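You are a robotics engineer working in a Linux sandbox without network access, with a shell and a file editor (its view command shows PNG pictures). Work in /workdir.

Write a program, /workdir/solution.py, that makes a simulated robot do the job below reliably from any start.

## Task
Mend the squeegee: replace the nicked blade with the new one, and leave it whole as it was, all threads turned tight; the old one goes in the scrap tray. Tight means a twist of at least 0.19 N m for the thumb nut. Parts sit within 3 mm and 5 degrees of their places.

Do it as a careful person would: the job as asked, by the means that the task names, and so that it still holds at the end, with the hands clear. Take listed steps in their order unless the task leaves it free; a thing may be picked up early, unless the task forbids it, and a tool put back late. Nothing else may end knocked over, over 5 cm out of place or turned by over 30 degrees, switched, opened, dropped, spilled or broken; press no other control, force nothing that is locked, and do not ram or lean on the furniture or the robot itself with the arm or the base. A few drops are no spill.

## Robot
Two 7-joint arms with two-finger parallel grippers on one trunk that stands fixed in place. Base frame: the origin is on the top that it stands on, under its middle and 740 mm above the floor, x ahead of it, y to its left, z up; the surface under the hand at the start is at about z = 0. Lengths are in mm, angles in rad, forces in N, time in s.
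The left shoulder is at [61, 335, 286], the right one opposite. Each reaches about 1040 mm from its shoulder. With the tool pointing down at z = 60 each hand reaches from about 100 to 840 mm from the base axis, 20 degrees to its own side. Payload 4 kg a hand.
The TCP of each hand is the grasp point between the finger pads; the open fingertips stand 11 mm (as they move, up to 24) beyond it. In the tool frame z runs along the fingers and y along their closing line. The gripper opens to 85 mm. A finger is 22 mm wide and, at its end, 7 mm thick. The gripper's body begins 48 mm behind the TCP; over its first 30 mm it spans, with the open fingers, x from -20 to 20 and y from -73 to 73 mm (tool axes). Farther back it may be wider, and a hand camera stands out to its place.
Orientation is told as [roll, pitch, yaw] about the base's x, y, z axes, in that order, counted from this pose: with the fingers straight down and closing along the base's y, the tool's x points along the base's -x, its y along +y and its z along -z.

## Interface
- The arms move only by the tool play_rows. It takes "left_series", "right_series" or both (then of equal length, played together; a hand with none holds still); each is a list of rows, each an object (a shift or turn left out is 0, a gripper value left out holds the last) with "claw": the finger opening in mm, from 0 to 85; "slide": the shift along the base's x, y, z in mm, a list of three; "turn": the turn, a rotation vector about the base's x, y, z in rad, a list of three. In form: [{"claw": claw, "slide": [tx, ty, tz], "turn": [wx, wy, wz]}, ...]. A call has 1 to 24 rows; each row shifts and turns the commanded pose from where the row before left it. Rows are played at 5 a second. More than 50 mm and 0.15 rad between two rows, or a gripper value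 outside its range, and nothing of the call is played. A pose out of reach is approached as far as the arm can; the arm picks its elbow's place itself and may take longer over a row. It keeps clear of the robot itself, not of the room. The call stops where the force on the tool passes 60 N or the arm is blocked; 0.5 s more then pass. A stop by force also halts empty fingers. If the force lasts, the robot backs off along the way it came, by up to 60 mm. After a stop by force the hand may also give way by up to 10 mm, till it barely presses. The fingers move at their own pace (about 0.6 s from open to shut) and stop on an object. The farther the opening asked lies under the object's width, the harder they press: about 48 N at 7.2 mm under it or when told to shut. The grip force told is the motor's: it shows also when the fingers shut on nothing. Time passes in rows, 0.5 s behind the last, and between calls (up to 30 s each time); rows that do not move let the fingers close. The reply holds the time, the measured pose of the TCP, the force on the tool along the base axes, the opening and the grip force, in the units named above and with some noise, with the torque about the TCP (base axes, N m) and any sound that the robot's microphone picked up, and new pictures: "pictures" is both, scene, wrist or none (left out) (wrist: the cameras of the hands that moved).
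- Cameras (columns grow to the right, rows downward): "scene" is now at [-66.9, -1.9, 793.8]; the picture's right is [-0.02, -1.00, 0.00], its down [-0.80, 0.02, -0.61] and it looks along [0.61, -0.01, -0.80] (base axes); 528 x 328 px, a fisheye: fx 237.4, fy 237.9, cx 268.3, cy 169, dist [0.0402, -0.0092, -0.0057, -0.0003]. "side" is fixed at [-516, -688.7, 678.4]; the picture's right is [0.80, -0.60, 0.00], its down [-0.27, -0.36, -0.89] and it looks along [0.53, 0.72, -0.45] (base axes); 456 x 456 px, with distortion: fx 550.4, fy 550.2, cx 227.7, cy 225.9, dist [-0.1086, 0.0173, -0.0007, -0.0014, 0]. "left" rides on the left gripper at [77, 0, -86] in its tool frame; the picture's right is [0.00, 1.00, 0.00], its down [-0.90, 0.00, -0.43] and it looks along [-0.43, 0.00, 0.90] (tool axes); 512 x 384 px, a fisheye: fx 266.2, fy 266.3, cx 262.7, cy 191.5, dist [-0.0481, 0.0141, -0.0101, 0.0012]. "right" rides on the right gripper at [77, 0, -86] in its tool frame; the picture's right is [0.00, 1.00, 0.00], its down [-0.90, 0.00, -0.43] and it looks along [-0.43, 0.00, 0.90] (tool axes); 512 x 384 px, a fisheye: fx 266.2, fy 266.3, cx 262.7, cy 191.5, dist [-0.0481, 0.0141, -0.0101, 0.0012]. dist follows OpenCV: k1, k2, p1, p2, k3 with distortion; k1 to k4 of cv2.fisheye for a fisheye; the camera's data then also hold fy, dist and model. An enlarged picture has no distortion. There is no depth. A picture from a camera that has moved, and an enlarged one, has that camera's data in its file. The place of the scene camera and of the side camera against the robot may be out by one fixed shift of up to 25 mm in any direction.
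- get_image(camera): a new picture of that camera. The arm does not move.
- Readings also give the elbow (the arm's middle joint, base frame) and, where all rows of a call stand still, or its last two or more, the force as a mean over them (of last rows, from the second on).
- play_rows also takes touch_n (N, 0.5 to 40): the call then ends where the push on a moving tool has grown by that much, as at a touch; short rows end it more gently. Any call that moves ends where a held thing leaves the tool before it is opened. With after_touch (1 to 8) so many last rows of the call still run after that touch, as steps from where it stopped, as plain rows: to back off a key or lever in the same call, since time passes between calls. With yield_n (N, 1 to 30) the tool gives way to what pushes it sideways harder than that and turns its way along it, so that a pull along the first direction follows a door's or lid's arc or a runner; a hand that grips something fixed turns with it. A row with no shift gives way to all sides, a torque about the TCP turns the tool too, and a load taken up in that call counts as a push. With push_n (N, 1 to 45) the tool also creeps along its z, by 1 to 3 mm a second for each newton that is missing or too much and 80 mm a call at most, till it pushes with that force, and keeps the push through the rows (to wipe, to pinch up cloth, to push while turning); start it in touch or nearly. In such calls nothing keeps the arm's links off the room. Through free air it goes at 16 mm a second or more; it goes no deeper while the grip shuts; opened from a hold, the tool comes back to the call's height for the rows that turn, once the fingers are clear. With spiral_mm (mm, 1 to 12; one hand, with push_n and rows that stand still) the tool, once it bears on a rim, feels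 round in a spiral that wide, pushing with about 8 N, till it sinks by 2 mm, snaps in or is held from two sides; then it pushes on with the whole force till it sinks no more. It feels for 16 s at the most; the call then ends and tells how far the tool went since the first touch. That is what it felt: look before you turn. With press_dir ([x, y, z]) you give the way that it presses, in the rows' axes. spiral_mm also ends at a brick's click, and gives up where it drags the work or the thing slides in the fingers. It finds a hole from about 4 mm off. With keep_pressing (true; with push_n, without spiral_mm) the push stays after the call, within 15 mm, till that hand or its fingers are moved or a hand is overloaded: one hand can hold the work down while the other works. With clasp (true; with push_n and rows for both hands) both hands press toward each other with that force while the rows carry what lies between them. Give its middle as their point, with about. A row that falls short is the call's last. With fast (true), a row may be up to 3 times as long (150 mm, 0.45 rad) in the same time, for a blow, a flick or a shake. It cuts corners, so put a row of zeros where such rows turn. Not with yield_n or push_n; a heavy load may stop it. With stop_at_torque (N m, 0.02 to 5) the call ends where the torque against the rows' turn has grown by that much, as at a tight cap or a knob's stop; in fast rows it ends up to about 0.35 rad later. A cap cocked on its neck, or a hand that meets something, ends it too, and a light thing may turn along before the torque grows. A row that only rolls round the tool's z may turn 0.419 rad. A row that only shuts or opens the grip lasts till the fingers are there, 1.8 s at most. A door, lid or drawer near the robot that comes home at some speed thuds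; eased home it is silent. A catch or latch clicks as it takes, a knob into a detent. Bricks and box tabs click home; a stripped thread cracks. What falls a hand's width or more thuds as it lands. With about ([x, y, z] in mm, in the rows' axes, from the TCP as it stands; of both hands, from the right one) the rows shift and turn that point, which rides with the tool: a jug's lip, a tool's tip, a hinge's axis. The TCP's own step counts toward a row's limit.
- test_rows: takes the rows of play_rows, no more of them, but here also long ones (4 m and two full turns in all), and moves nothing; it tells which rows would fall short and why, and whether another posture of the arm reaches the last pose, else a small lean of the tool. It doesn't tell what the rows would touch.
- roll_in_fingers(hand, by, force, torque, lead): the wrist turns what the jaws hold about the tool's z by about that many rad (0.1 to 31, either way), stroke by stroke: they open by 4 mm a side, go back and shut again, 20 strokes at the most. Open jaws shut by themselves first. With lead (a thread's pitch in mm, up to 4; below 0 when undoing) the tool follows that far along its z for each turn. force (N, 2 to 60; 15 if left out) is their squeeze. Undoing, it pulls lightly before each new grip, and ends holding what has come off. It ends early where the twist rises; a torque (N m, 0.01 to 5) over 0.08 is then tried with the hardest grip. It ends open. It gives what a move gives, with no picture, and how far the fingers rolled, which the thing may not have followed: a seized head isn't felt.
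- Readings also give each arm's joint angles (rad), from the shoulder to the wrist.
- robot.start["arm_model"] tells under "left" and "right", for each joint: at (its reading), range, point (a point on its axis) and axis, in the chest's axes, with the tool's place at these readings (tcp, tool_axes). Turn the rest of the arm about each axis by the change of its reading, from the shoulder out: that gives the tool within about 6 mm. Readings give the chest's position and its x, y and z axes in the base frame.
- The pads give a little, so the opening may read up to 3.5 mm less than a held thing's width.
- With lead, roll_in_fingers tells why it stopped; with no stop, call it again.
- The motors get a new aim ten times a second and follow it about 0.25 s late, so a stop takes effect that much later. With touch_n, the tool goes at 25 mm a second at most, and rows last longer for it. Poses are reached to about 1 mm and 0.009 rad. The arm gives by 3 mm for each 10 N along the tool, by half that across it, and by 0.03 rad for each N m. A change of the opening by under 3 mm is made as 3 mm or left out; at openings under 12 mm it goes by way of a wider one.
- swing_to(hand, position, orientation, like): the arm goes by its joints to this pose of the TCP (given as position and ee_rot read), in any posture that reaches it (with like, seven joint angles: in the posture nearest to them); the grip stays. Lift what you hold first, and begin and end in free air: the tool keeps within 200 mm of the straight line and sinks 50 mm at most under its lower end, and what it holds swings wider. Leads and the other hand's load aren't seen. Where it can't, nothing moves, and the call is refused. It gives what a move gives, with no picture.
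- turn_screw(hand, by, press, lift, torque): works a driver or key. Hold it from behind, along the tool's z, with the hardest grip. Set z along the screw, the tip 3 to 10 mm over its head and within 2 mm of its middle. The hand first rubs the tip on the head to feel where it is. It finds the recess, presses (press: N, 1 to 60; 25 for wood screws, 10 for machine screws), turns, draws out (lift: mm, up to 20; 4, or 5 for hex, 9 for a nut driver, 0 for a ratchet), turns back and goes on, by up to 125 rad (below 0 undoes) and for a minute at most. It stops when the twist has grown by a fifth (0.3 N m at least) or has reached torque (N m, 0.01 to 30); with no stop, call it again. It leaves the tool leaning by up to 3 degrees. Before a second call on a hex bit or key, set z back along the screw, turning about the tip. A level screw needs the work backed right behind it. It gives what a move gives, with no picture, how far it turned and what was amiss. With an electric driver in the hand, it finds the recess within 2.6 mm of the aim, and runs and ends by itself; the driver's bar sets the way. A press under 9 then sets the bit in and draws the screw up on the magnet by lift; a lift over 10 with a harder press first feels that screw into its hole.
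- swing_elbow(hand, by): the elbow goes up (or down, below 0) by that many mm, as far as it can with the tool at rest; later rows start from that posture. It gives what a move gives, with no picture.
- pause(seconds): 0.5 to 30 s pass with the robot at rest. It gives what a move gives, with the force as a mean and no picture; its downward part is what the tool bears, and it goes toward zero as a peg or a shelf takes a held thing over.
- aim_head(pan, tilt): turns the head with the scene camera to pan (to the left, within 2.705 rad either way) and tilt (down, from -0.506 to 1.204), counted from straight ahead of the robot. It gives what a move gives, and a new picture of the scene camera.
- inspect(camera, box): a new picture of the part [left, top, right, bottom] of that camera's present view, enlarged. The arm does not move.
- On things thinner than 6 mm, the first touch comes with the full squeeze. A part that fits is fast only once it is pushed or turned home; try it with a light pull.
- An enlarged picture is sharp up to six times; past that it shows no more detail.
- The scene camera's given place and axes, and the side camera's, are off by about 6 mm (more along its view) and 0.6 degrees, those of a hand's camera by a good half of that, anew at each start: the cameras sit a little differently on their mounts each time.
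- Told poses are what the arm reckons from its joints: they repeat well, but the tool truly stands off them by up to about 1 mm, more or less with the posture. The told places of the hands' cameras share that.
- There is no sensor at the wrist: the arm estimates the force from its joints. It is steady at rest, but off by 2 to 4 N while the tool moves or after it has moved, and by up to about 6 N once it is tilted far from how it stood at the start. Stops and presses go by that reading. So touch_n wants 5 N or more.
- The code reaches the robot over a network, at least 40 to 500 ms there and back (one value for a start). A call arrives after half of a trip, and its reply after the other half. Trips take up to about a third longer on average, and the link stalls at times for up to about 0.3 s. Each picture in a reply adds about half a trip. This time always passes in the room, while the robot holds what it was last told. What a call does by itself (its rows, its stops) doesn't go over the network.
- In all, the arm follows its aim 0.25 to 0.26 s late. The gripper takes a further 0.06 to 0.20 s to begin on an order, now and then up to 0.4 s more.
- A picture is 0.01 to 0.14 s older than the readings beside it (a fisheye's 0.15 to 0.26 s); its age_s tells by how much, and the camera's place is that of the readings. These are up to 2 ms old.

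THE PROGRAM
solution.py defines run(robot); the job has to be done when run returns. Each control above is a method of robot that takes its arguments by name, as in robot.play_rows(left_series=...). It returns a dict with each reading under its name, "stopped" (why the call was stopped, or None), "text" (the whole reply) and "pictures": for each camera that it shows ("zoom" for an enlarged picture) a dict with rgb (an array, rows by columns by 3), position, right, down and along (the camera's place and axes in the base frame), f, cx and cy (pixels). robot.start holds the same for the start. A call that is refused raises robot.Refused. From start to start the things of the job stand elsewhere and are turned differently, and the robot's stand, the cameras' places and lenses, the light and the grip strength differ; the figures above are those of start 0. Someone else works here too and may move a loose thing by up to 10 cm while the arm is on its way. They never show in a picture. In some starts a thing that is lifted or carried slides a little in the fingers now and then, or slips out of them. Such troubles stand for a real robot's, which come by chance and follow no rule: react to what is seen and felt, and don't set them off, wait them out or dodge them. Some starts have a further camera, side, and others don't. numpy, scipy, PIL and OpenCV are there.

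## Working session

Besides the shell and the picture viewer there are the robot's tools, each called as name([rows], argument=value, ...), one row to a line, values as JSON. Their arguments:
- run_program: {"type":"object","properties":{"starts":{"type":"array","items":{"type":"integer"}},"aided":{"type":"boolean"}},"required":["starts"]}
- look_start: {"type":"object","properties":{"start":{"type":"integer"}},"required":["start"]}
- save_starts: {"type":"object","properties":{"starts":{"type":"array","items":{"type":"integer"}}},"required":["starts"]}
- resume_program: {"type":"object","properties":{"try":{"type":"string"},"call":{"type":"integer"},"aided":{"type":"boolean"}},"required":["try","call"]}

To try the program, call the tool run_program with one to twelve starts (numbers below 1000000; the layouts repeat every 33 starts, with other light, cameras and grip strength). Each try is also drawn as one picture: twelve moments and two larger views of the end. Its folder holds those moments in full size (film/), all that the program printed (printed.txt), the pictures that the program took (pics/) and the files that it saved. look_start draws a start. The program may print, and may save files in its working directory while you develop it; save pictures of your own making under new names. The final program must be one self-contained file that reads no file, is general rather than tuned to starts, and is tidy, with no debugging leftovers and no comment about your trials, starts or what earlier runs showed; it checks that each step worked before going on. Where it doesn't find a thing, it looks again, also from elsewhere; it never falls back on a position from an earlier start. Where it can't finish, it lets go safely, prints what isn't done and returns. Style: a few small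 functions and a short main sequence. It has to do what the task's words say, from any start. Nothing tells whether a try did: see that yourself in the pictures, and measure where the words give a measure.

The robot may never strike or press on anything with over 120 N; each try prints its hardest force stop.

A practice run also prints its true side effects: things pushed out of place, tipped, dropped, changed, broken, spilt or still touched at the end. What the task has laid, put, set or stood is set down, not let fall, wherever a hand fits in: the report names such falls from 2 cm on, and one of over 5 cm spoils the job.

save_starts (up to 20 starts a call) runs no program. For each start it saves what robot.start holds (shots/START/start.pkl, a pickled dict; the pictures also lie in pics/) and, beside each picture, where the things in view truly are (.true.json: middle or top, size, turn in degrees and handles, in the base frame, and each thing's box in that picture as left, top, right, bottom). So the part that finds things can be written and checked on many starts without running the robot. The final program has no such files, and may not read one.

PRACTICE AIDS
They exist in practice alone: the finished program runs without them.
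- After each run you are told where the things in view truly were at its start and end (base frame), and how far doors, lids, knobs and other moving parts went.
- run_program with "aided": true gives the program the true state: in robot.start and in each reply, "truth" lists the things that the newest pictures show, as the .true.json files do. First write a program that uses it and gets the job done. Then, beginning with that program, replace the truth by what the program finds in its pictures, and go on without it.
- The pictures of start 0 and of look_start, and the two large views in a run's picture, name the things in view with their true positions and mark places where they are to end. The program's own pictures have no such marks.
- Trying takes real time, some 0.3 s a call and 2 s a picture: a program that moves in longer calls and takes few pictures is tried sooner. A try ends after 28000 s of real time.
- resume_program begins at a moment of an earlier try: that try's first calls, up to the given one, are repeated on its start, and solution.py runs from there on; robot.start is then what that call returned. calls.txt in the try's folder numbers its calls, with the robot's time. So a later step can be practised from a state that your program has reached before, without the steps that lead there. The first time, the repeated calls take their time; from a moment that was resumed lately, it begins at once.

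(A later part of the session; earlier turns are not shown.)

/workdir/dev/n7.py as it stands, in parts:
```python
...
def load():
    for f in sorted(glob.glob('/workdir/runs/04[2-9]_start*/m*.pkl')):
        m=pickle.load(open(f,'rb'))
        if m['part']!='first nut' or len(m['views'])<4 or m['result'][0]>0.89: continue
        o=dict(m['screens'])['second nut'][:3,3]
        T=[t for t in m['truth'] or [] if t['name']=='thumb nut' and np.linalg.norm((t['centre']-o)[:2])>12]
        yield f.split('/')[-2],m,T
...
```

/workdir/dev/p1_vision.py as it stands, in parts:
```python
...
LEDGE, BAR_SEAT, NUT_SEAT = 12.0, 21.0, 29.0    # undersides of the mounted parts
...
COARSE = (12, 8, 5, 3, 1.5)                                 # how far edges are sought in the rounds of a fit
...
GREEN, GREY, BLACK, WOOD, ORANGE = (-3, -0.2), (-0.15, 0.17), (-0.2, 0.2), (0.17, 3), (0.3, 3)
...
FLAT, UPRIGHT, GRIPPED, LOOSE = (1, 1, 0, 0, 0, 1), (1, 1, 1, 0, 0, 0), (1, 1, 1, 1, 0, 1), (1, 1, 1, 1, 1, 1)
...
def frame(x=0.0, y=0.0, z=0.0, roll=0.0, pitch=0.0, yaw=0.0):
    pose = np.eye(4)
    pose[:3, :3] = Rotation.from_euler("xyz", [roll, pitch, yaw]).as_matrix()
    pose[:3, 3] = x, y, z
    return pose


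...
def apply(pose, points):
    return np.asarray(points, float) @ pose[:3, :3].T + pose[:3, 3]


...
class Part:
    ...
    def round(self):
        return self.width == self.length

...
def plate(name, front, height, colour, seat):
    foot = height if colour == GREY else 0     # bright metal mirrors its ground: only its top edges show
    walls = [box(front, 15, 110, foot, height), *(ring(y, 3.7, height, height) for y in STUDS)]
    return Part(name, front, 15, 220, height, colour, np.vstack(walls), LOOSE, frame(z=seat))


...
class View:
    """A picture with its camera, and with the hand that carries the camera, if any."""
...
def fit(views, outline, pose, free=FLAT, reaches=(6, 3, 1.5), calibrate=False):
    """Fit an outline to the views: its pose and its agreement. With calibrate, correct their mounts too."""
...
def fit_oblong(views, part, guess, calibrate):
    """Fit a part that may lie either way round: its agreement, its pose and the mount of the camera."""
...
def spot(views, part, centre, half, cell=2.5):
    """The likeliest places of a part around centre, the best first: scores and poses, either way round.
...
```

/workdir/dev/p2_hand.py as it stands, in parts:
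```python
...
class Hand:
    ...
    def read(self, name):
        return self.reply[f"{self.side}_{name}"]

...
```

```bash
cd /workdir; cat dev/p2_hand.py; cat dev/x5.py; cat dev/ed.py
```

```text
# ---------------------------------------------------------------- the hands

def fingertip(gap):
    """How far the fingertips stand beyond the TCP at this opening."""
    return np.sqrt(57.15 ** 2 - (gap / 2 - 6.2) ** 2) - 33.15


class Hand:
    """One arm with its gripper and its camera."""

    def __init__(self, robot, side):
        self.robot, self.side, self.reply = robot, side, robot.start
        self.sign = 1 if side == "left" else -1
        self.shoulder = np.multiply(SHOULDER, (1, self.sign, 1))
        self.rest = frame(340, 740 * self.sign, HIGH, yaw=self.sign)
        self.aim = self.pose            # the commanded pose, which is steadier than the measured one
        self.mount = None               # the correction of the camera's place, once it is measured
        self.held = self.grip = None    # the part in the fingers, and the hand's pose on it

    def read(self, name):
        return self.reply[f"{self.side}_{name}"]

    @property
    def pose(self):
        return frame(*self.read("position"), *self.read("ee_rot")) @ frame(yaw=np.pi)

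    def wrist(self, pose):
        """From the shoulder to the wrist."""
        return apply(pose, (0, 0, 310)) - self.shoulder

    def bearing(self, pose):
        """The yaw at which the last joint is in the middle of its range."""
        return np.arctan2(*self.wrist(pose)[1::-1])

    def yaw(self, pose):
        return numbers(pose, self.bearing(pose))[5]

    def into_reach(self, pose, margin=0):
        """The pose shifted level so that the wrist is neither too near the shoulder nor too far."""
        *outward, height = self.wrist(pose)
        near, far = np.sqrt((np.array([250 + margin, 722 - margin]) ** 2 - height ** 2).clip(190 ** 2))
        radius = np.hypot(*outward)
        return frame(*np.multiply(outward, radius.clip(near, far) / radius - 1)) @ pose

    def strain(self, pose):
        """How awkward a pose is; somewhere between 1 and 2 it gets out of reach."""
        twist, lean = self.yaw(pose) - self.bearing(pose), numbers(pose)[4]
        from_other_arm = np.hypot(*pose[:2, 3] - self.shoulder[:2] * (1, -1))
        ahead = apply(pose, (0, 0, 310))[0] - max(pose[0, 3], 420)      # tall things stand at the back
        return (distance(self.into_reach(pose, 45), pose) / 40 + max(0, 135 - from_other_arm) / 3 + (twist / 3) ** 6
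                + max(0, ahead) / 50 + 30 * abs(lean - np.clip(lean, -0.87, 0.7)))

    def rows(self, start, pose, step, turn):
        """Rows from start to pose, straight as far as the reach allows, and the numbers of their end."""
        stations = np.linspace(start, numbers(pose, self.bearing(pose)), 30)
        for station in stations[1:-1]:
            station[:3] = self.into_reach(frame(*station))[:3, 3]
        attitudes = Rotation.from_euler("xyz", stations[:, 3:])
        turns = (attitudes[1:] * attitudes[:-1].inv()).magnitude()
        shifts = np.linalg.norm(np.diff(stations[:, :3], axis=0), axis=1)
        progress = np.r_[0, np.cumsum(np.maximum(shifts / step, turns / turn) + 1e-6)]
        marks = np.linspace(0, progress[-1], int(progress[-1]) + 2)
        poses = [frame(*station) for station in interp1d(progress, stations, axis=0)(marks)]
        return [{"slide": list(b[:3, 3] - a[:3, 3]),
                 "turn": list(Rotation.from_matrix(b[:3, :3] @ a[:3, :3].T).as_rotvec())}
                for a, b in zip(poses, poses[1:])], stations[-1]

    @property
    def place(self):
        """The numbers of the aim, with the yaw unwound as the last joint is."""
        return numbers(self.aim, self.bearing(self.aim) - self.sign * self.read("joint angles")[6])

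    def track(self, rows):
        """Move the aim along with the rows; where the hand has not followed, the aim is at the hand."""
        for row in rows:
            self.aim[:3, 3] += row.get("slide", 0)
            self.aim[:3, :3] = Rotation.from_rotvec(row.get("turn", (0, 0, 0))).as_matrix() @ self.aim[:3, :3]
        lag = numbers(self.pose, self.place[5]) - self.place
        self.aim = frame(*self.place + lag * np.where(abs(lag) > np.repeat([2, 0.02], 3), 1, 0.25))

    def play(self, rows, **options):
        """Play any number of rows; tells why they were stopped, if they were."""
        for some in (rows[i:i + 24] for i in range(0, len(rows), 24)):
            self.reply = self.robot.play_rows(**{f"{self.side}_series": some}, **options)
            self.track(some)
            if self.held and not -3.5 < self.read("finger_gap") - self.held.width < 1.8:
                part, self.held = self.held, None
                part.pose = level(self.pose @ np.linalg.inv(self.grip), 0)
                raise Trouble(f"the {part.name} is not in the fingers")
            if self.reply["stopped"]:
                return self.reply["stopped"]

    def go(self, pose, step=45, claw=None, within=6):
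        """Move through free air."""
        rows, _ = self.rows(self.place, pose, step, 0.14)
        if claw is not None:
            rows[0]["claw"] = claw
        stopped = self.play(rows)
        if stopped or distance(self.pose, pose) > within:
            raise Trouble(f"the {self.side} hand did not get there: {stopped or 'out of reach'}")

    def feel(self, pose):
        """Move slowly until a touch; tells how far above the pose that was."""
        self.play(self.rows(self.place, pose, 2.2, 0.05)[0], touch_n=7)
        return self.pose[2, 3] - pose[2, 3]

    def reaches(self, *poses):
        """Whether the arm can pass through these poses without meeting the robot itself."""
        rows, place = [], self.place
        for pose in poses:
            leg, place = self.rows(place, pose, 110, 0.8)
            rows += leg
        try:
            return "every row is in reach" in self.robot.test_rows(**{f"{self.side}_series": rows})["text"]
        except self.robot.Refused:
            return False

    def look(self):
        """A picture at rest. A held part is measured in it, since it may have slid."""
        self.reply = self.robot.pause(seconds=0.5)
        picture = self.robot.get_image(camera=self.side)["pictures"][self.side]
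        view = View(picture, np.eye(4) if self.mount is None else self.mount, self.pose, self.read("finger_gap"))
        if part := self.held:
            part.pose = gripped = self.pose @ np.linalg.inv(self.grip)
            confirm(view, part, FLAT if part.round else GRIPPED)
            if part.round and distance(part.pose, gripped) > 2:     # one picture does not tell which way
                raise Trouble(f"the {part.name} has slid in the fingers")
            self.grip, view.screens = relative(part.pose, self.pose), [part]
        return view

    def look_down(self, pose, height, yaw=0.0, aside=0.0):
        """Open the fingers and take a picture from above the pose, or from as near as the arm gets."""
        above = frame(*pose[:2, 3], height)
        stance = self.into_reach(above @ frame(yaw=self.bearing(above) + yaw) @ frame(-15, aside), 15)
        self.cross(above)
        self.go(stance, claw=85, within=np.inf)
        return self.look()

    def rise(self, to=110):
        """Go straight up, slowly while the fingers may still be round something."""
        if self.pose[2, 3] < 68:
            self.go(raised(self.aim, 16), 4, within=np.inf)
        if self.pose[2, 3] < to - 25:
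            self.go(raised(self.aim, to - self.aim[2, 3]), 20, within=np.inf)

    def cross(self, pose):
        """Head for a far pose in a high arc round the shoulder, wide enough for the elbow to keep its posture."""
        here, there = level(self.aim, HIGH), level(pose, HIGH)
        bearings = np.linspace(self.bearing(here), self.bearing(there), 5)
        if np.ptp(bearings) > 0.7 and distance(here, there) > 250:
            self.rise(HIGH)
            for bearing in bearings[1:-1]:
                self.go(frame(*self.shoulder[:2], HIGH, yaw=bearing) @ frame(380), within=np.inf)

    def grasp(self, part, grip):
        """Check from close above that the part still lies there, and shut the fingers on it."""
        self.cross(part.pose)
        self.go(raised(part.righted @ grip, 55), claw=part.width + 10)
        confirm(self.look(), part)
        self.go(raised(part.righted @ grip, 20), 15)
        if self.feel(part.righted @ grip) > part.height / 2:
            raise Trouble(f"something is in the fingers' way at the {part.name}")
        self.held, self.grip = part, relative(part.righted, self.pose)
        self.play([{"claw": max(0, part.width - 15)}, {}])

    def lower(self, goal):
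        """Bring the held part down on the goal; tells how far above it the part has landed."""
        self.go(self.held.aloft(goal) @ self.grip, 15)
        return self.feel(raised(goal @ self.grip, -5)) - 5

    def lift(self):
        self.go(self.held.aloft(self.aim @ np.linalg.inv(self.grip)) @ self.grip, 4)

    def release(self):
        part, self.held = self.held, None
        part.pose = self.pose @ np.linalg.inv(self.grip)
        self.play([{"claw": part.width + 10}])
        self.rise()

    def let_go(self):
        """Open the fingers while taking back any push, so that they do not spring down."""
        self.play([{"claw": min(85, self.read("finger_gap") + 11), "slide": [0, 0, 4]}, {}, {}])

    def park(self):
        """Go to rest at the side, and bring the elbow back to its plain posture."""
        self.rise(HIGH)
        self.cross(self.rest)
        self.go(self.rest, within=np.inf)
        if abs(self.read("joint angles")[2]) > 1:
            told = numbers(self.rest @ frame(yaw=np.pi)).tolist()
            with suppress(self.robot.Refused):
                self.reply = self.robot.swing_to(hand=self.side, position=told[:3], orientation=told[3:],
                                                 like=[-self.sign, 0.3, 0, 1.4, 0, 1.4, 0])
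                self.aim = self.pose

def _pose(t,dx,z=None):
    p=frame(*t['centre'][:2],z,yaw=np.radians(t['yaw']+90))@frame(-dx); return p
def experiment(robot):
    b=Bench(robot); rng=np.random.default_rng(); T={}
    for h in b.hands:
        if h.pose[2,3]<200: h.let_go()
        h.park()
    tr=[]
    for h in b.hands:
        b.use(h).look_down(frame(300,h.sign*120),HIGH); tr+=[t for t in _S['now'] if not any(t['name']==o['name'] and t.get('centre')==o.get('centre') for o in tr)]
    tr+=robot.start['truth']; head=b.overview(); nuts=[t for t in tr if t['name']=='thumb nut']; T={t['name']:t for t in tr+_S['now']}
    b.handle.pose=_pose(T['squeegee handle'],33,0); b.tray.pose=_pose(T['scrap tray'],0,0)
    b.new_blade.pose=_pose(T['new blade'],-13,T['new blade']['centre'][2]-4.5); b.old_blade.pose=_pose(T['nicked blade'],-13,T['nicked blade']['centre'][2]-4.5)
    for n,t in zip(b.nuts,nuts*2): n.pose=_pose(t,0,0)
    b.handle.load=[p for p in(b.old_blade,b.new_blade) if distance(p.pose,b.handle.pose)<20]
    b.bar.pose=b.handle.pose@frame(-60,30)
    for h in b.hands:
        b.use(h); h.mount=b.measure(b.handle,b.handle.pose)[2]
    b.table,image,_=head.from_above(MIDDLE,640,0,CELL)
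    b.clutter=clutter(image)|(np.linalg.norm(abs(b.table[...,:2])-SHOULDER[:2],axis=-1)<110)
    b.obstacles=b.clutter&~np.any([b.under(p,50) for p in(b.handle,b.tray,b.new_blade,*b.nuts)],axis=0)
    aside=Bench.set_aside; left=[ROUNDS]
    def again(self,part,slants=(0,)):
        t=[t for t in _S['now'] if t['name']=='clamp bar'][0]
        log('SEEN',_N(relative(b.handle.pose,part.pose)),'true',_N(relative(b.handle.pose,_pose(t,0,t['centre'][2]-15))),t['tilt'],part.width)
        if part.width==8 and left[0]>0:
            left[0]-=1; g=left[0]%2
            goal=b.handle.pose@frame(rng.uniform(22,31) if g else rng.uniform(-16,-11),rng.uniform(-80,80),12 if g else 21)
            goal=self.take(part,[goal,goal@part.half_turn]); self.land(goal); self.hand.release()
            raise StopIteration
        aside(self,part,slants)
    Bench.set_aside=again
    while left[0]>0:
        n=left[0]
        try: b.lay_flat(b.bar)
        except StopIteration: pass
        except Trouble: b.recover(); left[0]-=1
        if n==left[0]:
            log('MISSED'); t=[t for t in _S['now'] if t['name']=='clamp bar'][0]
            if abs(t['tilt']-90)>5: break
            st=replace(b.bar,front=-4,back=4,height=30,walls=box(-4,4,110,30,30),free=GRIPPED,pose=_pose(t,0,t['centre'][2]-15))
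            try: again(b,st)
            except StopIteration: pass
            except Trouble: b.recover()
    st=[1]
    def step(p):
        if st: st.pop(); raise Trouble('drop')
        return b.mount(p)
    log('ROUND',b.achieve(step,b.bar),b.setbacks); b.recover()
ROUNDS=0
class F:
    def __init__(s,f): s.f='/workdir/dev/'+f; s.s=open(s.f).read()
    def __enter__(s): return s
    def __exit__(s,t,*a):
        if t is None: open(s.f,'w').write(s.s)
    def sub(s,a,b,new):
        i=s.s.index(a); j=s.s.index(b,i) if b else len(s.s); s.s=s.s[:i]+new+s.s[j:]
    def rep(s,a,b):
        assert s.s.count(a)==1,(a,s.s.count(a)); s.s=s.s.replace(a,b)
```

```bash
cd /workdir; cat dev/s4.py; cat dev/p9_debug.py; cat dev/lg; cd runs; ../dev/lg 060_start3 330 520 "" 200 | head -70; sed -n 215,260p 060_start3/calls.txt | cut -c1-140
```

```text
import pickle,sys,glob,os,numpy as np
src=open('/workdir/dev/p1_vision.py').read()
src=src.replace("back=part.back - part.width / 3)","back=part.back - part.width / 3, colour=(-0.15,PRIOR))")
exec(src)
from multiprocessing import Pool
cv2.setNumThreads(1)
def V(d,i):
    p=pickle.load(open(d+'/v%03d.pkl'%i,'rb')); return View(p,p['mount'],p['hand'],p['gap'])
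bar=plate("clamp bar", -15, 8, GREY, BAR_SEAT)
def job(d):
    global PRIOR
    out=[]; seen=set()
    for m in sorted(glob.glob(d+'/m*.pkl'),key=lambda s:int(s.split('/m')[1][:-4])):
        M=pickle.load(open(m,'rb'))
        t=[x for x in (M['truth'] or []) if x['name']=='clamp bar']
        if M['part']!='clamp bar' or not t or 'before' not in M or not np.allclose(M['guess'],M['before']) or 70<t[0]['tilt']<110 or not 20<t[0]['tilt']<160: continue
        v=list(M['views']); t=t[0]
        if not os.path.exists(d+'/v%03d.pkl'%(v[-1]+2)) or tuple(t['centre']) in seen: continue
        hi=[V(d,v[-1]+1),V(d,v[-1]+2)]
        if any(h.hand is None or h.hand[2,3]<300 for h in hi): continue
        seen.add(tuple(t['centre'])); r=[]
        for PRIOR in(0.17,0.3):
            c=[(s,np.hypot(*(p[:2,3]-t['centre'][:2]))) for s,p in spot(hi,bar,M['guess'][:2,3],250)]
            r.append(max([s for s,e in c if e<18],default=0))
        out.append((m[8:],t['tilt'],int(np.hypot(*(M['guess'][:2,3]-t['centre'][:2]))),int(t['centre'][0]),*np.round(r,2).tolist()))
    return out
ds=[d for d in sorted(glob.glob('../runs/0[23456]*')) if glob.glob(d+'/m*.pkl') and 'clamp bar is not' in open(d+'/printed.txt').read()]
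with Pool(4) as P: o=sum(P.map(job,ds,1),[])
ok=lambda e,s:s>(0.15 if e[2]<60 else np.interp(e[3],(330,400),(.25,.47)))
print(len(o),sum(ok(e,e[4]) for e in o),sum(ok(e,e[5]) for e in o))
for e in o:
    if not(ok(e,e[4]) and ok(e,e[5])): print('%s t%d d%d x%d %.2f %.2f'%e)


# ================= practice only =================
import pickle, traceback, time as _time
np.set_printoptions(precision=1, suppress=True, linewidth=220)
_LOG=open('log.txt','w'); _S={'n':0,'t':0,'truth':{},'calls':0}
def _N(p):
    n=numbers(p); n[3:]=np.degrees(n[3:]); return '['+' '.join('%.1f'%v for v in n)+']'
def _fmt(a):
    if isinstance(a,Part): return a.name
    if isinstance(a,Hand): return a.side
    if isinstance(a,View): return getattr(a,'tag','view')
    if isinstance(a,np.ndarray): return _N(a) if a.shape==(4,4) else ('' if a.size>6 else str(a))
    if isinstance(a,(list,tuple)): return '('+','.join(_fmt(x) for x in a)+')' if len(a)<=4 else ''
    if isinstance(a,(float,np.floating)): return '%.2f'%a
    return getattr(a,'__name__',str(a))
def log(*a): print('%4d %6.1f'%(_S['calls'],_S['t']),*a,file=_LOG,flush=True)
def _trace(owner,name,before=False):
    f=getattr(owner,name) if owner else globals()[name]
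    def g(*a,**k):
        args=' '.join(_fmt(x) for x in a if not isinstance(x,Bench))
        if before: log('>>',name,args)
        t=_time.process_time()
        try: r=f(*a,**k)
        except Trouble as e:
            if not getattr(e,'seen',0): log('!!! TROUBLE',name,e); e.seen=1
            raise
        t=_time.process_time()-t
        if not before: log('  ',name,args,'->',_fmt(r),'(%.1fs)'%t if t>1.5 else '')
        return r
    g.__name__=name; g.__doc__=f.__doc__
    setattr(owner,name,g) if owner else globals().__setitem__(name,g)
_trace(None,'spot')
_fit=fit
def fit(views,*a,**k):
    r=_fit(views,*a,**k)
    if len(views)==1: log('   fit',views[0].tag,_N(a[1]),'->',_fmt(r))
    return r
for _n in('feel','reaches','lower'): _trace(Hand,_n)
for _n in('grasp','release','park'): _trace(Hand,_n,True)
for _n,_f in list(vars(Bench).items()):
    if callable(_f) and _n[0]!='_' and _n not in('use','effort','hand_for','lookouts','sightings','look_for','grips','free_places','achieve','plans','under','clearance','hindrances','doubt'): _trace(Bench,_n,_n not in('find','take','measure','twist_tight','swing_room'))
_measure=Bench.measure
def _m(self,part,guess):
    n=_S['n']; before=part.pose; r=_measure(self,part,guess)
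    pickle.dump(dict(part=part.name,load=[p.name for p in part.load],guess=guess,before=before,views=range(n+1,_S['n']+1),result=r,truth=_S.get('now'),
        screens=[(p.name,p.pose) for p in self.parts if p is not part and p not in part.load]),open('m%03d.pkl'%(n+1),'wb'))
    return r
Bench.measure=_m
INJECT=0
_play=Hand.play; _grasp=Hand.grasp
def _g(self,part,grip):
    _grasp(self,part,grip); rng=_S.setdefault('rng',np.random.default_rng())
    _S['drop']=rng.uniform(5,200 if part.round else 330) if rng.random()<INJECT else 1e9
def _p(self,rows,**o):
    if self.held and not o:
        for i,r in enumerate(rows):
            _S['drop']=_S.get('drop',1e9)-np.linalg.norm(r.get('slide',0))
            if _S['drop']<0:
                _S['drop']=1e9; log('!!! INJECT',self.held.name)
                rows=[*rows[:i],{**r,'claw':self.held.width+9},*rows[i+1:i+3],{}]
                if len(rows)>24: _play(self,rows[:-8]); rows=rows[-8:]
                break
    return _play(self,rows,**o)
Hand.play=_p; Hand.grasp=_g
_vi=View.__init__
def _view(s,*a,**k):
    _vi(s,*a,**k); _S['n']+=1; s.tag='v%03d'%_S['n']
    p=dict(s.picture); p.update(hand=s.hand,gap=s.gap,mount=s.mount); pickle.dump(p,open(s.tag+'.pkl','wb'))
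View.__init__=_view
class _Robot:
    def __init__(s,r): s.r=r; s.start=r.start; s.Refused=r.Refused; s.note(r.start)
    def note(s,rep):
        _S['t']=rep.get('time',_S['t']); ch=[]; _S['now']=rep.get('truth')
        for t in rep.get('truth') or []:
            if 'centre' in t and abs(t['centre'][1])<900 and t['name'] in('squeegee handle','clamp bar','thumb nut','nicked blade','new blade','blade rest','scrap tray','leaflet'):
                d='%s %d,%d,%d y%d t%d'%(t['name'],*t['centre'],t['yaw']+90,t['tilt']); h=_S['truth'].setdefault(t['name'],[])
                if d not in h[-(6 if 'nut' in d else 1):]: h.append(d); ch.append(d)
        if ch: log('      TRUE','; '.join(ch))
    def __getattr__(s,name):
        f=getattr(s.r,name)
        def g(**k):
            rep=f(**k); _S['calls']+=1; _S['t']=rep.get('time',_S['t'])
            if name=='play_rows':
                h=_S['h']='left' if 'left_series' in k else 'right'; o={a:b for a,b in k.items() if 'series' not in a}
                log('        .',h[0],len(k[h+'_series']),o or '',rep[h+'_position'],rep[h+'_ee_rot'],'F',rep[h+'_force'],'Tz',rep[h+'_wrist_torque'][2],'gap',rep[h+'_finger_gap'],rep[h+'_grasp_force'],'j',np.array(rep[h+'_joint angles'])[[0,1,2,6]],rep['stopped'] or '')
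            if name=='swing_to': log('   swing',rep[k['hand']+'_position'],rep[k['hand']+'_joint angles'])
            if name=='pause' and 'h' in _S and rep[_S['h']+'_finger_gap']<28: log('        pause F',rep[_S['h']+'_force'],'T',rep[_S['h']+'_wrist_torque'])
            x={a:b for a,b in rep.items() if a not in s.start and a!='truth' and 'mean' not in a and not any(w in a for w in('every row','joints allow','taken','stopped in'))}
            if x: log('      EXTRA',name,str(x)[:330])
            s.note(rep); return rep
        return g
_run=run
def run(robot):
    try: (globals().get('experiment') or _run)(_Robot(robot))
    except Exception: traceback.print_exc(file=_LOG); _LOG.flush(); raise
#!/bin/sh
# lg run from to [grep pattern] [width]
awk -v a=$2 -v b=$3 '$1>=a && $1<=b' /workdir/runs/$1/log.txt | grep -E "${4:-.}" | grep -v reaches | sed -E 's/^ *([0-9]+) +[0-9.]+/\1/; s/\{.touch_n.: 7\}/touch/; s/\{.push_n[^}]*\}/push/; s/,\[[^]]*\]\) *(\(.*s\))?$/)/; s/ j \[[^]]*\]//; s/ +/ /g; s/squeegee //; s/thumb //g; s/\.0\b//g; s/, /,/g' | cut -c1-${5:-170}
332 . r 12 [242.1,-239.9,144.9] [0,0,-1.775] F [-1,1.1,0.7] Tz -0.26 gap 85.3 0 
334 measure clamp bar [188.3 -255.3 28 0 0 -10] -> (0.53,[186.9 -268.5 22.5 0.1 -0.5 -12.1])
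335 . r 12 [223.8,-211.9,145.6] [0.005,0.002,2.899] F [0,-0.6,-0.1] Tz -0.3 gap 85.3 0.1 
338 . r 12 [242.2,-239.2,145.8] [0,0.002,-1.779] F [-1,0.5,0] Tz -0.34 gap 85.3 0.1 
340 measure clamp bar [182.6 -258.3 13 0 0 -14] -> (0.49,[182.3 -265.8 12.9 7.4 0 -15.9])
341 . r 12 [222.9,-210.1,145.3] [-0.002,0.004,2.913] F [0,-0.4,-0.8] Tz -0.22 gap 85.3 0 
344 . r 12 [240.9,-239.5,145.7] [-0.002,0,-1.765] F [-1.1,-0.1,-0.9] Tz -0.4 gap 85.3 0 
346 measure clamp bar [178.4 -259.6 0 0 0 -16] -> (0.51,[181.2 -265.3 10 6.9 -0.3 -16])
347 . r 11 [357.9,192.8,339.4] [0.003,-0.005,-2.082] F [-0.7,-0.9,-0.3] Tz -0.21 gap 85.3 0.1 
350 . r 2 [292.7,166.2,340.5] [0,0.003,-2.009] F [0.6,1.3,-0.9] Tz -0.2 gap 85.3 0.1 
352 spot (v080,v081) clamp bar (360.00,240.00) 250.00 -> ((0.41,[497.5 91.5 13 0 0 -20]),(0.41,[492.8 93.2 28 0 0 -20]),(0.40,[498.8 90.7 0 0 0 -24]),(0.39,[499.5 86.9 13 0 0 -18])) (3.1s)
353 . r 3 [242.1,243.5,340.1] [0.004,0,-1.875] F [0.7,-2.1,-0.2] Tz -0.19 gap 85.3 0 
356 . r 3 [138.6,166.2,339.8] [0,0.005,-1.726] F [0.6,0.2,-1.5] Tz -0.18 gap 85.3 0 
358 spot (v082,v083) clamp bar (180.00,240.00) 250.00 -> ((0.41,[293.2 237.1 28 0 0 -32]),(0.37,[202.3 255.1 13 0 0 -34]),(0.29,[357.6 99.6 0 0 0 58]),(0.28,[197.5 258.6 13 0 0 -32])) (3.1s)
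359 . r 8 [279.8,231.9,146.1] [-0.005,0,-2.751] F [-0.1,0.5,-0.8] Tz -0.25 gap 85.3 0.1 
362 . r 12 [299.9,223.5,146] [0.004,0.002,-1.155] F [0.1,0.4,-1.2] Tz -0.24 gap 85.3 0.1 
364 measure clamp bar [293.2 237.1 28 0 0 -32] -> (0.25,[291.9 241.3 42 7.7 0.1 -31.5])
365 . r 11 [190,247.5,144.8] [-0.004,0,-2.604] F [-0.4,0.4,-0.3] Tz -0.22 gap 85.3 0 
368 . r 12 [210.2,242.3,144.6] [0.002,0,-1] F [-1.4,-1.3,0.4] Tz -0.16 gap 85.3 0.1 
370 measure clamp bar [202.3 255.1 13 0 0 -34] -> (0.21,[198 247 26.4 11.8 -0.2 -34.6])
371 . r 12 [185.3,250.8,145.1] [-0.004,-0.002,-2.599] F [-0.6,0.6,0] Tz -0.18 gap 85.3 0 
374 . r 12 [205.9,246.6,144.8] [0.004,0.002,-0.997] F [-1.6,0,0.3] Tz -0.07 gap 85.3 0.1 
376 measure clamp bar [197.5 258.6 13 0 0 -32] -> (0.21,[203 250.1 8.9 -0.8 -0 -36.5])
377 . r 10 [205.1,245.6,339] [-0.002,-0.002,-0.996] F [-0.2,-0.5,-0.3] Tz -0.39 gap 85.3 0 
378 . r 8 [234.3,2.9,339.5] [-0.003,0.003,-2.052] F [0.1,1,0.6] Tz -0.19 gap 85.3 0.1 
379 . r 2 [306.2,-44.6,340.6] [0,0,-2.272] F [-0.8,0.3,-0.6] Tz -0.25 gap 85.3 0.1 
380 . r 2 [365.9,-108.9,340.1] [-0.002,0,-2.505] F [-1.1,0.9,0.3] Tz -0.37 gap 85.3 0 
381 . r 2 [405.7,-185.8,340.4] [-0.002,0.002,-2.74] F [-1.3,0.3,-0.3] Tz -0.27 gap 85.3 0 
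384 . r 4 [285.7,-302.4,340.3] [-0.002,-0.005,-2.997] F [0,1.3,-0.5] Tz -0.24 gap 85.3 0 
386 spot (v090,v091) clamp bar (360.00,-240.00) 250.00 -> ((0.58,[175.1 -268.6 13 0 0 -14]),(0.51,[195.4 -268.9 28 0 0 -12]),(0.50,[185.1 -269.3 13 0 0 -12]),(0.50,[173.3 -265.6 0 0 0 -14])) (2.9s)
387 . r 5 [227.6,-217.9,144.3] [0.002,-0.002,2.873] F [-0.7,-0.3,0.8] Tz -0.11 gap 85.3 0.1 
390 . r 12 [246,-248.5,145] [0.002,0,-1.813] F [-1.1,1,0.9] Tz -0.19 gap 85.3 0 
392 measure clamp bar [175.1 -268.6 13 0 0 -14] -> (0.35,[176.2 -264.9 18.8 1 0 -18.5])
393 . r 12 [236.6,-231.9,145] [0.002,0,2.796] F [0.6,-0.1,-0.2] Tz -0.22 gap 85.3 0.1 
396 . r 12 [251.3,-259.7,144.5] [-0.004,0,-1.887] F [-0.4,0.8,-0.3] Tz -0.1 gap 85.3 0 
398 measure clamp bar [195.4 -268.9 28 0 0 -12] -> (0.51,[189.6 -269.8 29.2 -2.8 0 -10.6])
399 . r 12 [233,-224.7,145.1] [0.005,0.002,2.833] F [0.9,-1.3,-0.1] Tz -0.31 gap 85.3 0 
402 . r 12 [248.5,-255.3,144.8] [-0.002,0.002,-1.855] F [-0.4,0.8,0.5] Tz -0.16 gap 85.3 0 
404 measure clamp bar [185.1 -269.3 13 0 0 -12] -> (0.52,[187.1 -269.1 23.9 0.3 -0 -12])
405 . r 11 [224.1,-213.3,145.4] [0.002,-0.002,2.894] F [0.6,-1,0.9] Tz -0.22 gap 85.3 0 
408 . r 12 [243.2,-243.1,145.6] [0.004,0,-1.793] F [-2,0.9,0.3] Tz -0.22 gap 85.3 0.1 
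410 measure clamp bar [173.3 -265.6 0 0 0 -14] -> (0.41,[182.4 -270.9 29.4 1.3 51.6 169.8])
410 >> park right
411 . r 10 [243.5,-242.6,340.5] [0,0.001,-1.791] F [0.2,0.8,-0.3] Tz -0.39 gap 85.3 0.1 
412 . r 9 [439.4,-294.2,340.1] [0.002,-0.004,-3.035] F [-0.2,0.4,-0.3] Tz -0.11 gap 85.3 0.1 
413 . r 4 [429,-428.4,340.4] [-0.003,-0.004,2.892] F [0.5,0.9,-0.5] Tz -0.21 gap 85.3 0.1 
414 . r 4 [372.5,-552.2,340.1] [-0.002,0.002,2.531] F [-0.4,1.6,-0.1] Tz -0.26 gap 85.3 0 
415 . r 5 [340,-740,340.1] [-0.001,0,2.138] F [0.1,0.9,0.1] Tz -0.21 gap 85.3 0.1 
416 . l 6 [407.8,493,340.1] [0,0,-2.714] F [0,-0.4,0.9] Tz 0.06 gap 85.3 0 
417 . l 5 [438.7,289.9,340.2] [-0.001,-0.001,3.021] F [0.9,-1.2,1.4] Tz 0 gap 85.3 0 
418 . l 5 [361,102.2,340.1] [-0.005,-0.002,2.484] F [1.6,-2.5,0.9] Tz 0.04 gap 85.3 0.1 
419 . l 7 [254.6,-165.1,339.7] [-0.005,-0.004,1.941] F [0.9,1.3,1.2] Tz 0.05 gap 85.3 0.1 
422 . l 4 [136.5,-265.2,339.4] [0,-0.004,1.698] F [1.1,0.5,1.8] Tz 0.07 gap 85.3 0.1 
424 spot (v100,v101) clamp bar (180.00,-240.00) 250.00 -> ((0.47,[271.1 -56.7 13 0 0 -18]),(0.43,[273.5 -57.5 0 0 0 -18]),(0.43,[172.4 -269.4 28 0 0 -24]),(0.42,[171.4 -263.5 13 0 0 -20])) (3.3s)
425 . l 8 [276.7,-43.6,145.5] [0.002,0.004,1.26] F [0.2,-1,0.9] Tz 0.01 gap 85.3 0 
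428 . l 12 [257.5,-52.9,145.7] [0.005,0.004,2.861] F [1.5,-2,2] Tz 0.08 gap 85.3 0.1 
430 measure clamp bar [271.1 -56.7 13 0 0 -18] -> (0.23,[277.2 -65 25.3 5.2 0 -16.2])
431 . l 12 [279.1,-43.3,145.4] [-0.003,0.002,1.265] F [0.7,0,0.3] Tz -0.02 gap 85.3 0 
434 . l 12 [260.1,-54.3,145.2] [0.003,0.003,2.873] F [0.8,-1,0.7] Tz 0.04 gap 85.3 0 
436 measure clamp bar [273.5 -57.5 0 0 0 -18] -> (0.31,[275.4 -59.9 0.7 0 0 -19.9])
437 . l 14 [185.2,-246.4,145.4] [0.002,0,1.052] F [1.4,-0.1,1.6] Tz -0.1 gap 85.3 0.1 
437 EXTRA play_rows {'left hand out of reach,approached as far as the arm can': 'row 14 (row 14: the arm would meet the other arm; short by 12 mm and 0.105 rad)'}
440 . l 11 [185.3,-246.3,145.5] [0.002,0.002,1.072] F [0.9,-0.1,1.5] Tz 0 gap 85.3 0.1 
440 EXTRA play_rows {'left hand out of reach,approached as far as the arm can': 'row 1 (row 1: the arm would meet the other arm; short by 2 mm and 0.122 rad)'}
442 measure clamp bar [172.4 -269.4 28 0 0 -24] -> (0.00,[159.9 -289.4 21.1 79.1 52.3 67.8])
443 . l 1 [185.4,-246.3,145.5] [0.002,0.002,1.072] F [0.9,0,1.4] Tz 0.02 gap 85.3 0 
443 EXTRA play_rows {'left hand out of reach,approached as far as the arm can': 'row 1 (row 1: the arm would meet the other arm; short by 7 mm and 0.122 rad)'}
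446 . l 11 [185.4,-246.3,145.5] [0.002,0.002,1.072] F [0.9,0,1.4] Tz 0.01 gap 85.3 0.1 
446 EXTRA play_rows {'left hand out of reach,approached as far as the arm can': 'row 1 (row 1: the arm would meet the other arm; short by 3 mm and 0.14 rad)'}
448 measure clamp bar [171.4 -263.5 13 0 0 -20] -> (0.17,[174.5 -250.1 55.5 -22.9 -0.5 -24.2])
215 655.2 s get_image
216 656.7 s play_rows
217 659.4 s play_rows
218 660.7 s play_rows
219 662.9 s play_rows
220 665.2 s play_rows
221 666.5 s play_rows
222 670.1 s play_rows
223 672.1 s play_rows
224 674.6 s play_rows
225 676.3 s play_rows
226 678.4 s play_rows
227 681.3 s play_rows
228 683.1 s play_rows
229 684.8 s play_rows
230 686.9 s play_rows
231 688.1 s pause
232 688.3 s get_image
233 691.6 s play_rows
234 692.8 s pause
235 693.0 s get_image
236 699.8 s play_rows
237 701.0 s pause
238 701.2 s get_image
239 704.5 s play_rows
240 705.8 s pause
241 706.0 s get_image
242 709.1 s play_rows
243 710.3 s pause
244 710.6 s get_image
245 713.0 s play_rows
246 714.2 s pause
247 714.4 s get_image
248 720.7 s play_rows
249 721.9 s pause
250 722.1 s get_image
251 725.4 s play_rows
252 726.6 s pause
253 726.8 s get_image
254 730.2 s play_rows
255 731.5 s pause
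256 731.7 s get_image
257 735.0 s play_rows
258 736.2 s pause
259 736.4 s get_image
260 739.9 s play_rows
```

```bash
cd /workdir/dev; cat > s5.py <<'EOF'
import pickle,sys,glob,os,re,numpy as np
exec(open('/workdir/dev/p1_vision.py').read())
from multiprocessing import Pool
cv2.setNumThreads(1)
def V(d,i):
    p=pickle.load(open(d+'/v%s.pkl'%i,'rb')); return View(p,p['mount'],p['hand'],p['gap'])
cases=[]
for d in sorted(glob.glob('../runs/0[456]*')):
    if not os.path.exists(d+'/log.txt'): continue
    on=False; T={}; seen=set()
    for l in open(d+'/log.txt'):
        if 'TRUE' in l:
            for n,x,y,z,yaw,t in re.findall(r'(clamp bar|squeegee handle) (-?\d+),(-?\d+),(-?\d+) y(-?\d+) t(\d+)',l): T[n]=tuple(map(int,(x,y,z,yaw,t)))
        if '>> lay_flat' in l: on=True
        m=re.search(r'spot \(v(\d+),v(\d+)\) clamp bar .* 210',l)
        if on and m and len(T)==2:
            on=False
            if T['clamp bar'] not in seen: cases.append((d,m[1],m[2],T['clamp bar'],T['squeegee handle']))
            seen.add(T['clamp bar'])
def job(c):
    d,a,b,t,h=c; views=[V(d,a),V(d,b)]
    H=frame(h[0],h[1],0,yaw=np.radians(h[3]))@frame(-33)
    bar=plate("clamp bar", -15, 8, GREY, BAR_SEAT); bar.pose=H
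    rel=apply(np.linalg.inv(H),t[:3]); out=[]
    for s,g in spot(views,bar,H[:2,3],210,2):
        ag,p,_=fit_oblong(views,bar,g,False); out.append((ag,np.hypot(*(p[:2,3]-t[:2]))))
    o2=[]
    for y in range(-100,101,20):
        for g in(frame(16,y,19,pitch=0.55),frame(30,y,21,pitch=-0.65)):
            p,ag=fit(views,bar.outline,H@g,LOOSE,COARSE); o2.append((ag,np.hypot(*(p[:2,3]-t[:2]))))
    return '%s v%s rel %s t%d  spot %.2f e%d   direct %.2f e%d'%(d[8:],a,np.round(rel).astype(int),t[4],*max(out),*max(o2))
with Pool(4) as P:
    for r in P.map(job,cases,1): print(r)
EOF
time python3 s5.py
```

```text
Still running in the background as job /tmp/bash_jobs.1000/ee0bf2e56649 (pid 11325).
```

```bash
cat /tmp/bash_jobs.1000/ee0bf2e56649/stdout /tmp/bash_jobs.1000/ee0bf2e56649/stderr
```

```text
046_start9 v010 rel [ 26 -34  27] t90  spot 0.51 e3   direct 0.72 e34
046_start9 v016 rel [ 22 -26  27] t90  spot 0.57 e25   direct 0.79 e8
046_start9 v019 rel [ 23 -26  27] t90  spot 0.63 e25   direct 0.80 e8
047_start9 v010 rel [ 26 -34  27] t90  spot 0.55 e4   direct 0.72 e34
047_start9 v013 rel [23 19 27] t90  spot 0.56 e19   direct 0.74 e18
047_start9 v016 rel [-14 -43  36] t90  spot 0.43 e125   direct 0.71 e56
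047_start9 v019 rel [ 24 -18  27] t90  spot 0.54 e18   direct 0.60 e60
047_start9 v024 rel [ 21 -33  27] t90  spot 0.47 e88   direct 0.65 e31
051_start3 v012 rel [-21  30  36] t90  spot 0.44 e154   direct 0.77 e51
051_start3 v027 rel [ 0  1 25] t0  spot 0.98 e0   direct 0.70 e22
052_start16 v012 rel [-15   0  36] t90  spot 0.42 e107   direct 0.78 e36
052_start16 v021 rel [ 0  0 25] t0  spot 1.00 e0   direct 0.75 e22
053_start110 v012 rel [25 89 27] t90  spot 0.35 e110   direct 0.65 e89
053_start110 v021 rel [-1  0 25] t0  spot 0.95 e0   direct 0.70 e22
054_start16 v043 rel [19 67 23] t33  spot 0.85 e0   direct 0.95 e0
054_start16 v062 rel [-23  40  31] t7  spot 0.98 e1   direct 0.77 e59
054_start16 v074 rel [-1  0 25] t0  spot 0.99 e1   direct 0.77 e21
054_start16 v083 rel [19 17 23] t34  spot 0.82 e1   direct 0.91 e1
054_start16 v101 rel [20 17 23] t34  spot 0.78 e1   direct 0.88 e1
054_start16 v117 rel [20 17 23] t33  spot 0.83 e2   direct 0.92 e1
054_start16 v149 rel [19 16 23] t33  spot 0.79 e0   direct 0.91 e0
054_start22 v043 rel [-23  31  25] t0  spot 0.97 e0   direct 0.84 e53
054_start22 v064 rel [-60  39   4] t0  spot 0.99 e1   direct 0.71 e87
054_start22 v076 rel [ 1  0 25] t0  spot 0.93 e1   direct 0.68 e17
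054_start22 v085 rel [-13  52  33] t37  spot 0.83 e2   direct 0.67 e67
054_start22 v100 rel [-19   0  25] t0  spot 1.01 e0   direct 0.73 e50
054_start22 v114 rel [ 1  1 25] t0  spot 0.97 e1   direct 0.70 e22
054_start22 v123 rel [-26  78  24] t7  spot 0.95 e1   direct 0.72 e98
054_start22 v137 rel [-26  -8  24] t8  spot 0.90 e1   direct 0.68 e47
054_start22 v158 rel [-20  60  25] t0  spot 0.98 e0   direct 0.71 e81
054_start22 v173 rel [-22   0  25] t0  spot 0.99 e1   direct 0.74 e43
054_start22 v187 rel [ 0  1 25] t0  spot 0.98 e1   direct 0.72 e22
054_start24 v043 rel [19  5 23] t32  spot 0.84 e4   direct 0.93 e4
054_start24 v059 rel [19  5 23] t31  spot 0.84 e2   direct 0.94 e2
054_start24 v091 rel [19  5 23] t28  spot 0.87 e2   direct 0.97 e2
054_start24 v107 rel [19  5 23] t29  spot 0.85 e2   direct 0.95 e2
054_start3 v043 rel [43 52 33] t1  spot 0.99 e1   direct 0.60 e55
054_start3 v057 rel [-22  31  25] t0  spot 1.01 e0   direct 0.74 e55
054_start3 v093 rel [19 16 23] t33  spot 0.76 e0   direct 0.85 e1
055_start24 v012 rel [19  5 23] t32  spot 0.82 e2   direct 0.93 e2
056_start16 v012 rel [19 17 23] t34  spot 0.79 e1   direct 0.87 e1
056_start16 v038 rel [ 97 197   4] t0  spot 0.25 e243   direct 0.79 e207
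056_start16 v046 rel [ 0  1 25] t0  spot 0.98 e1   direct 0.77 e21
057_start3 v012 rel [19 16 23] t33  spot 0.48 e177   direct 0.94 e1
057_start3 v046 rel [ 264 -125    4] t0  spot 0.65 e419   direct 0.69 e271
057_start3 v054 rel [-1  0 25] t0  spot 0.95 e1   direct 0.68 e23
058_start16 v043 rel [20 34 23] t33  spot 0.80 e1   direct 0.89 e1
058_start16 v059 rel [-69  24   4] t0  spot 1.01 e0   direct 0.77 e93
058_start16 v123 rel [24 58 30] t9  spot 0.99 e0   direct 0.51 e152
058_start16 v138 rel [-28   0  24] t10  spot 0.85 e1   direct 0.79 e48
058_start16 v163 rel [ 1  0 25] t0  spot 0.96 e0   direct 0.77 e20
058_start16 v172 rel [25 70 30] t9  spot 1.00 e1   direct 0.61 e120
058_start16 v187 rel [-22   3  25] t0  spot 0.98 e1   direct 0.72 e71
058_start16 v201 rel [ 0  0 25] t0  spot 0.99 e1   direct 0.85 e21
058_start16 v210 rel [21 47 23] t33  spot 0.83 e1   direct 0.94 e1
058_start16 v232 rel [20 72 22] t31  spot 0.51 e72   direct 0.86 e66
058_start16 v270 rel [20 67 23] t32  spot 0.44 e83   direct 0.84 e3
058_start16 v286 rel [19 68 23] t32  spot 0.46 e78   direct 0.84 e4
058_start24 v043 rel [60 57 33] t1  spot 1.00 e1   direct 0.76 e48
058_start24 v057 rel [119 206   4] t0  spot 1.01 e0   direct 0.75 e226
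058_start24 v100 rel [19  6 23] t149  spot 0.86 e3   direct 0.96 e3
058_start24 v116 rel [173 162   4] t180  spot 0.50 e244   direct 0.74 e221
058_start24 v124 rel [ 0 -1 25] t180  spot 0.97 e1   direct 0.75 e33
058_start24 v133 rel [19 34 23] t31  spot 0.83 e3   direct 0.92 e3
058_start24 v160 rel [-38   3  22] t10  spot 0.89 e0   direct 0.74 e59
058_start24 v179 rel [ 1  0 25] t0  spot 0.97 e1   direct 0.77 e22
058_start24 v188 rel [19 25 23] t32  spot 0.83 e4   direct 0.93 e4
058_start24 v205 rel [-18  -1  36] t90  spot 0.49 e175   direct 0.78 e39
058_start24 v221 rel [ 0 -1 25] t0  spot 0.98 e1   direct 0.72 e28
058_start3 v043 rel [19 39 23] t32  spot 0.42 e172   direct 0.96 e1
058_start3 v074 rel [-62   4   4] t0  spot 0.97 e1   direct 0.67 e85
058_start9 v043 rel [19 -9 23] t32  spot 0.86 e3   direct 0.96 e3
058_start9 v167 rel [-27  -2  25] t1  spot 0.45 e152   direct 0.56 e175
058_start9 v194 rel [110 -16  26] t12  spot 0.35 e155   direct 0.57 e80
058_start9 v222 rel [ 15 -40  30] t7  spot 0.39 e104   direct 0.57 e134
058_start9 v245 rel [ 13 -38  30] t6  spot 0.39 e107   direct 0.53 e83
059_start3 v012 rel [-62   4   4] t0  spot 0.99 e0   direct 0.77 e84
059_start3 v026 rel [ 1  0 25] t0  spot 0.96 e0   direct 0.70 e22
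060_start14 v043 rel [ 29 -15  24] t141  spot 0.78 e1   direct 0.93 e1
060_start14 v096 rel [-78 -44   4] t180  spot 1.00 e1   direct 0.74 e107
060_start14 v120 rel [-80 -43   4] t180  spot 1.00 e1   direct 0.68 e109
060_start14 v136 rel [ 1  0 25] t180  spot 0.95 e0   direct 0.71 e22
060_start14 v149 rel [ 18 -40  23] t151  spot 0.87 e2   direct 0.96 e2
060_start16 v043 rel [24 58 30] t10  spot 0.96 e1   direct 0.50 e150
060_start16 v057 rel [-58  23   4] t0  spot 0.98 e0   direct 0.82 e82
060_start16 v071 rel [ 0 -1 25] t0  spot 0.97 e0   direct 0.76 e20
060_start16 v080 rel [19 16 23] t32  spot 0.81 e2   direct 0.89 e0
060_start16 v097 rel [-38 -67  22] t10  spot 0.84 e1   direct 0.80 e89
060_start16 v118 rel [ 0  0 25] t0  spot 0.98 e1   direct 0.80 e20
060_start16 v127 rel [ 1  0 25] t0  spot 0.97 e0   direct 0.82 e20
060_start16 v141 rel [-51   0  14] t53  spot 0.72 e7   direct 0.79 e71
060_start16 v260 rel [-47   1  15] t90  spot 0.38 e2   direct 0.81 e67
060_start3 v043 rel [28 46 24] t39  spot 0.82 e3   direct 0.96 e3
060_start9 v043 rel [ 30 -41  25] t138  spot 0.71 e1   direct 0.82 e1
060_start9 v068 rel [-25 -38  24] t172  spot 0.89 e0   direct 0.57 e76
060_start9 v080 rel [ 1  1 25] t180  spot 0.92 e0   direct 0.65 e29
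060_start9 v089 rel [20 -7 23] t148  spot 0.88 e3   direct 0.97 e3
060_start9 v143 rel [-40 -31  22] t170  spot 0.83 e1   direct 0.62 e75
060_start9 v155 rel [ 1  0 25] t180  spot 0.86 e0   direct 0.62 e17
060_start9 v164 rel [ 0  0 25] t180  spot 0.89 e0   direct 0.68 e21
060_start9 v178 rel [-37 -36  22] t170  spot 0.84 e0   direct 0.73 e71
060_start9 v203 rel [ 0  1 25] t180  spot 0.91 e0   direct 0.72 e22
060_start9 v217 rel [  81 -390    4] t180  spot 0.48 e399   direct 0.66 e395

real	10m11.131s
user	19m51.067s
sys	0m12.443s
```

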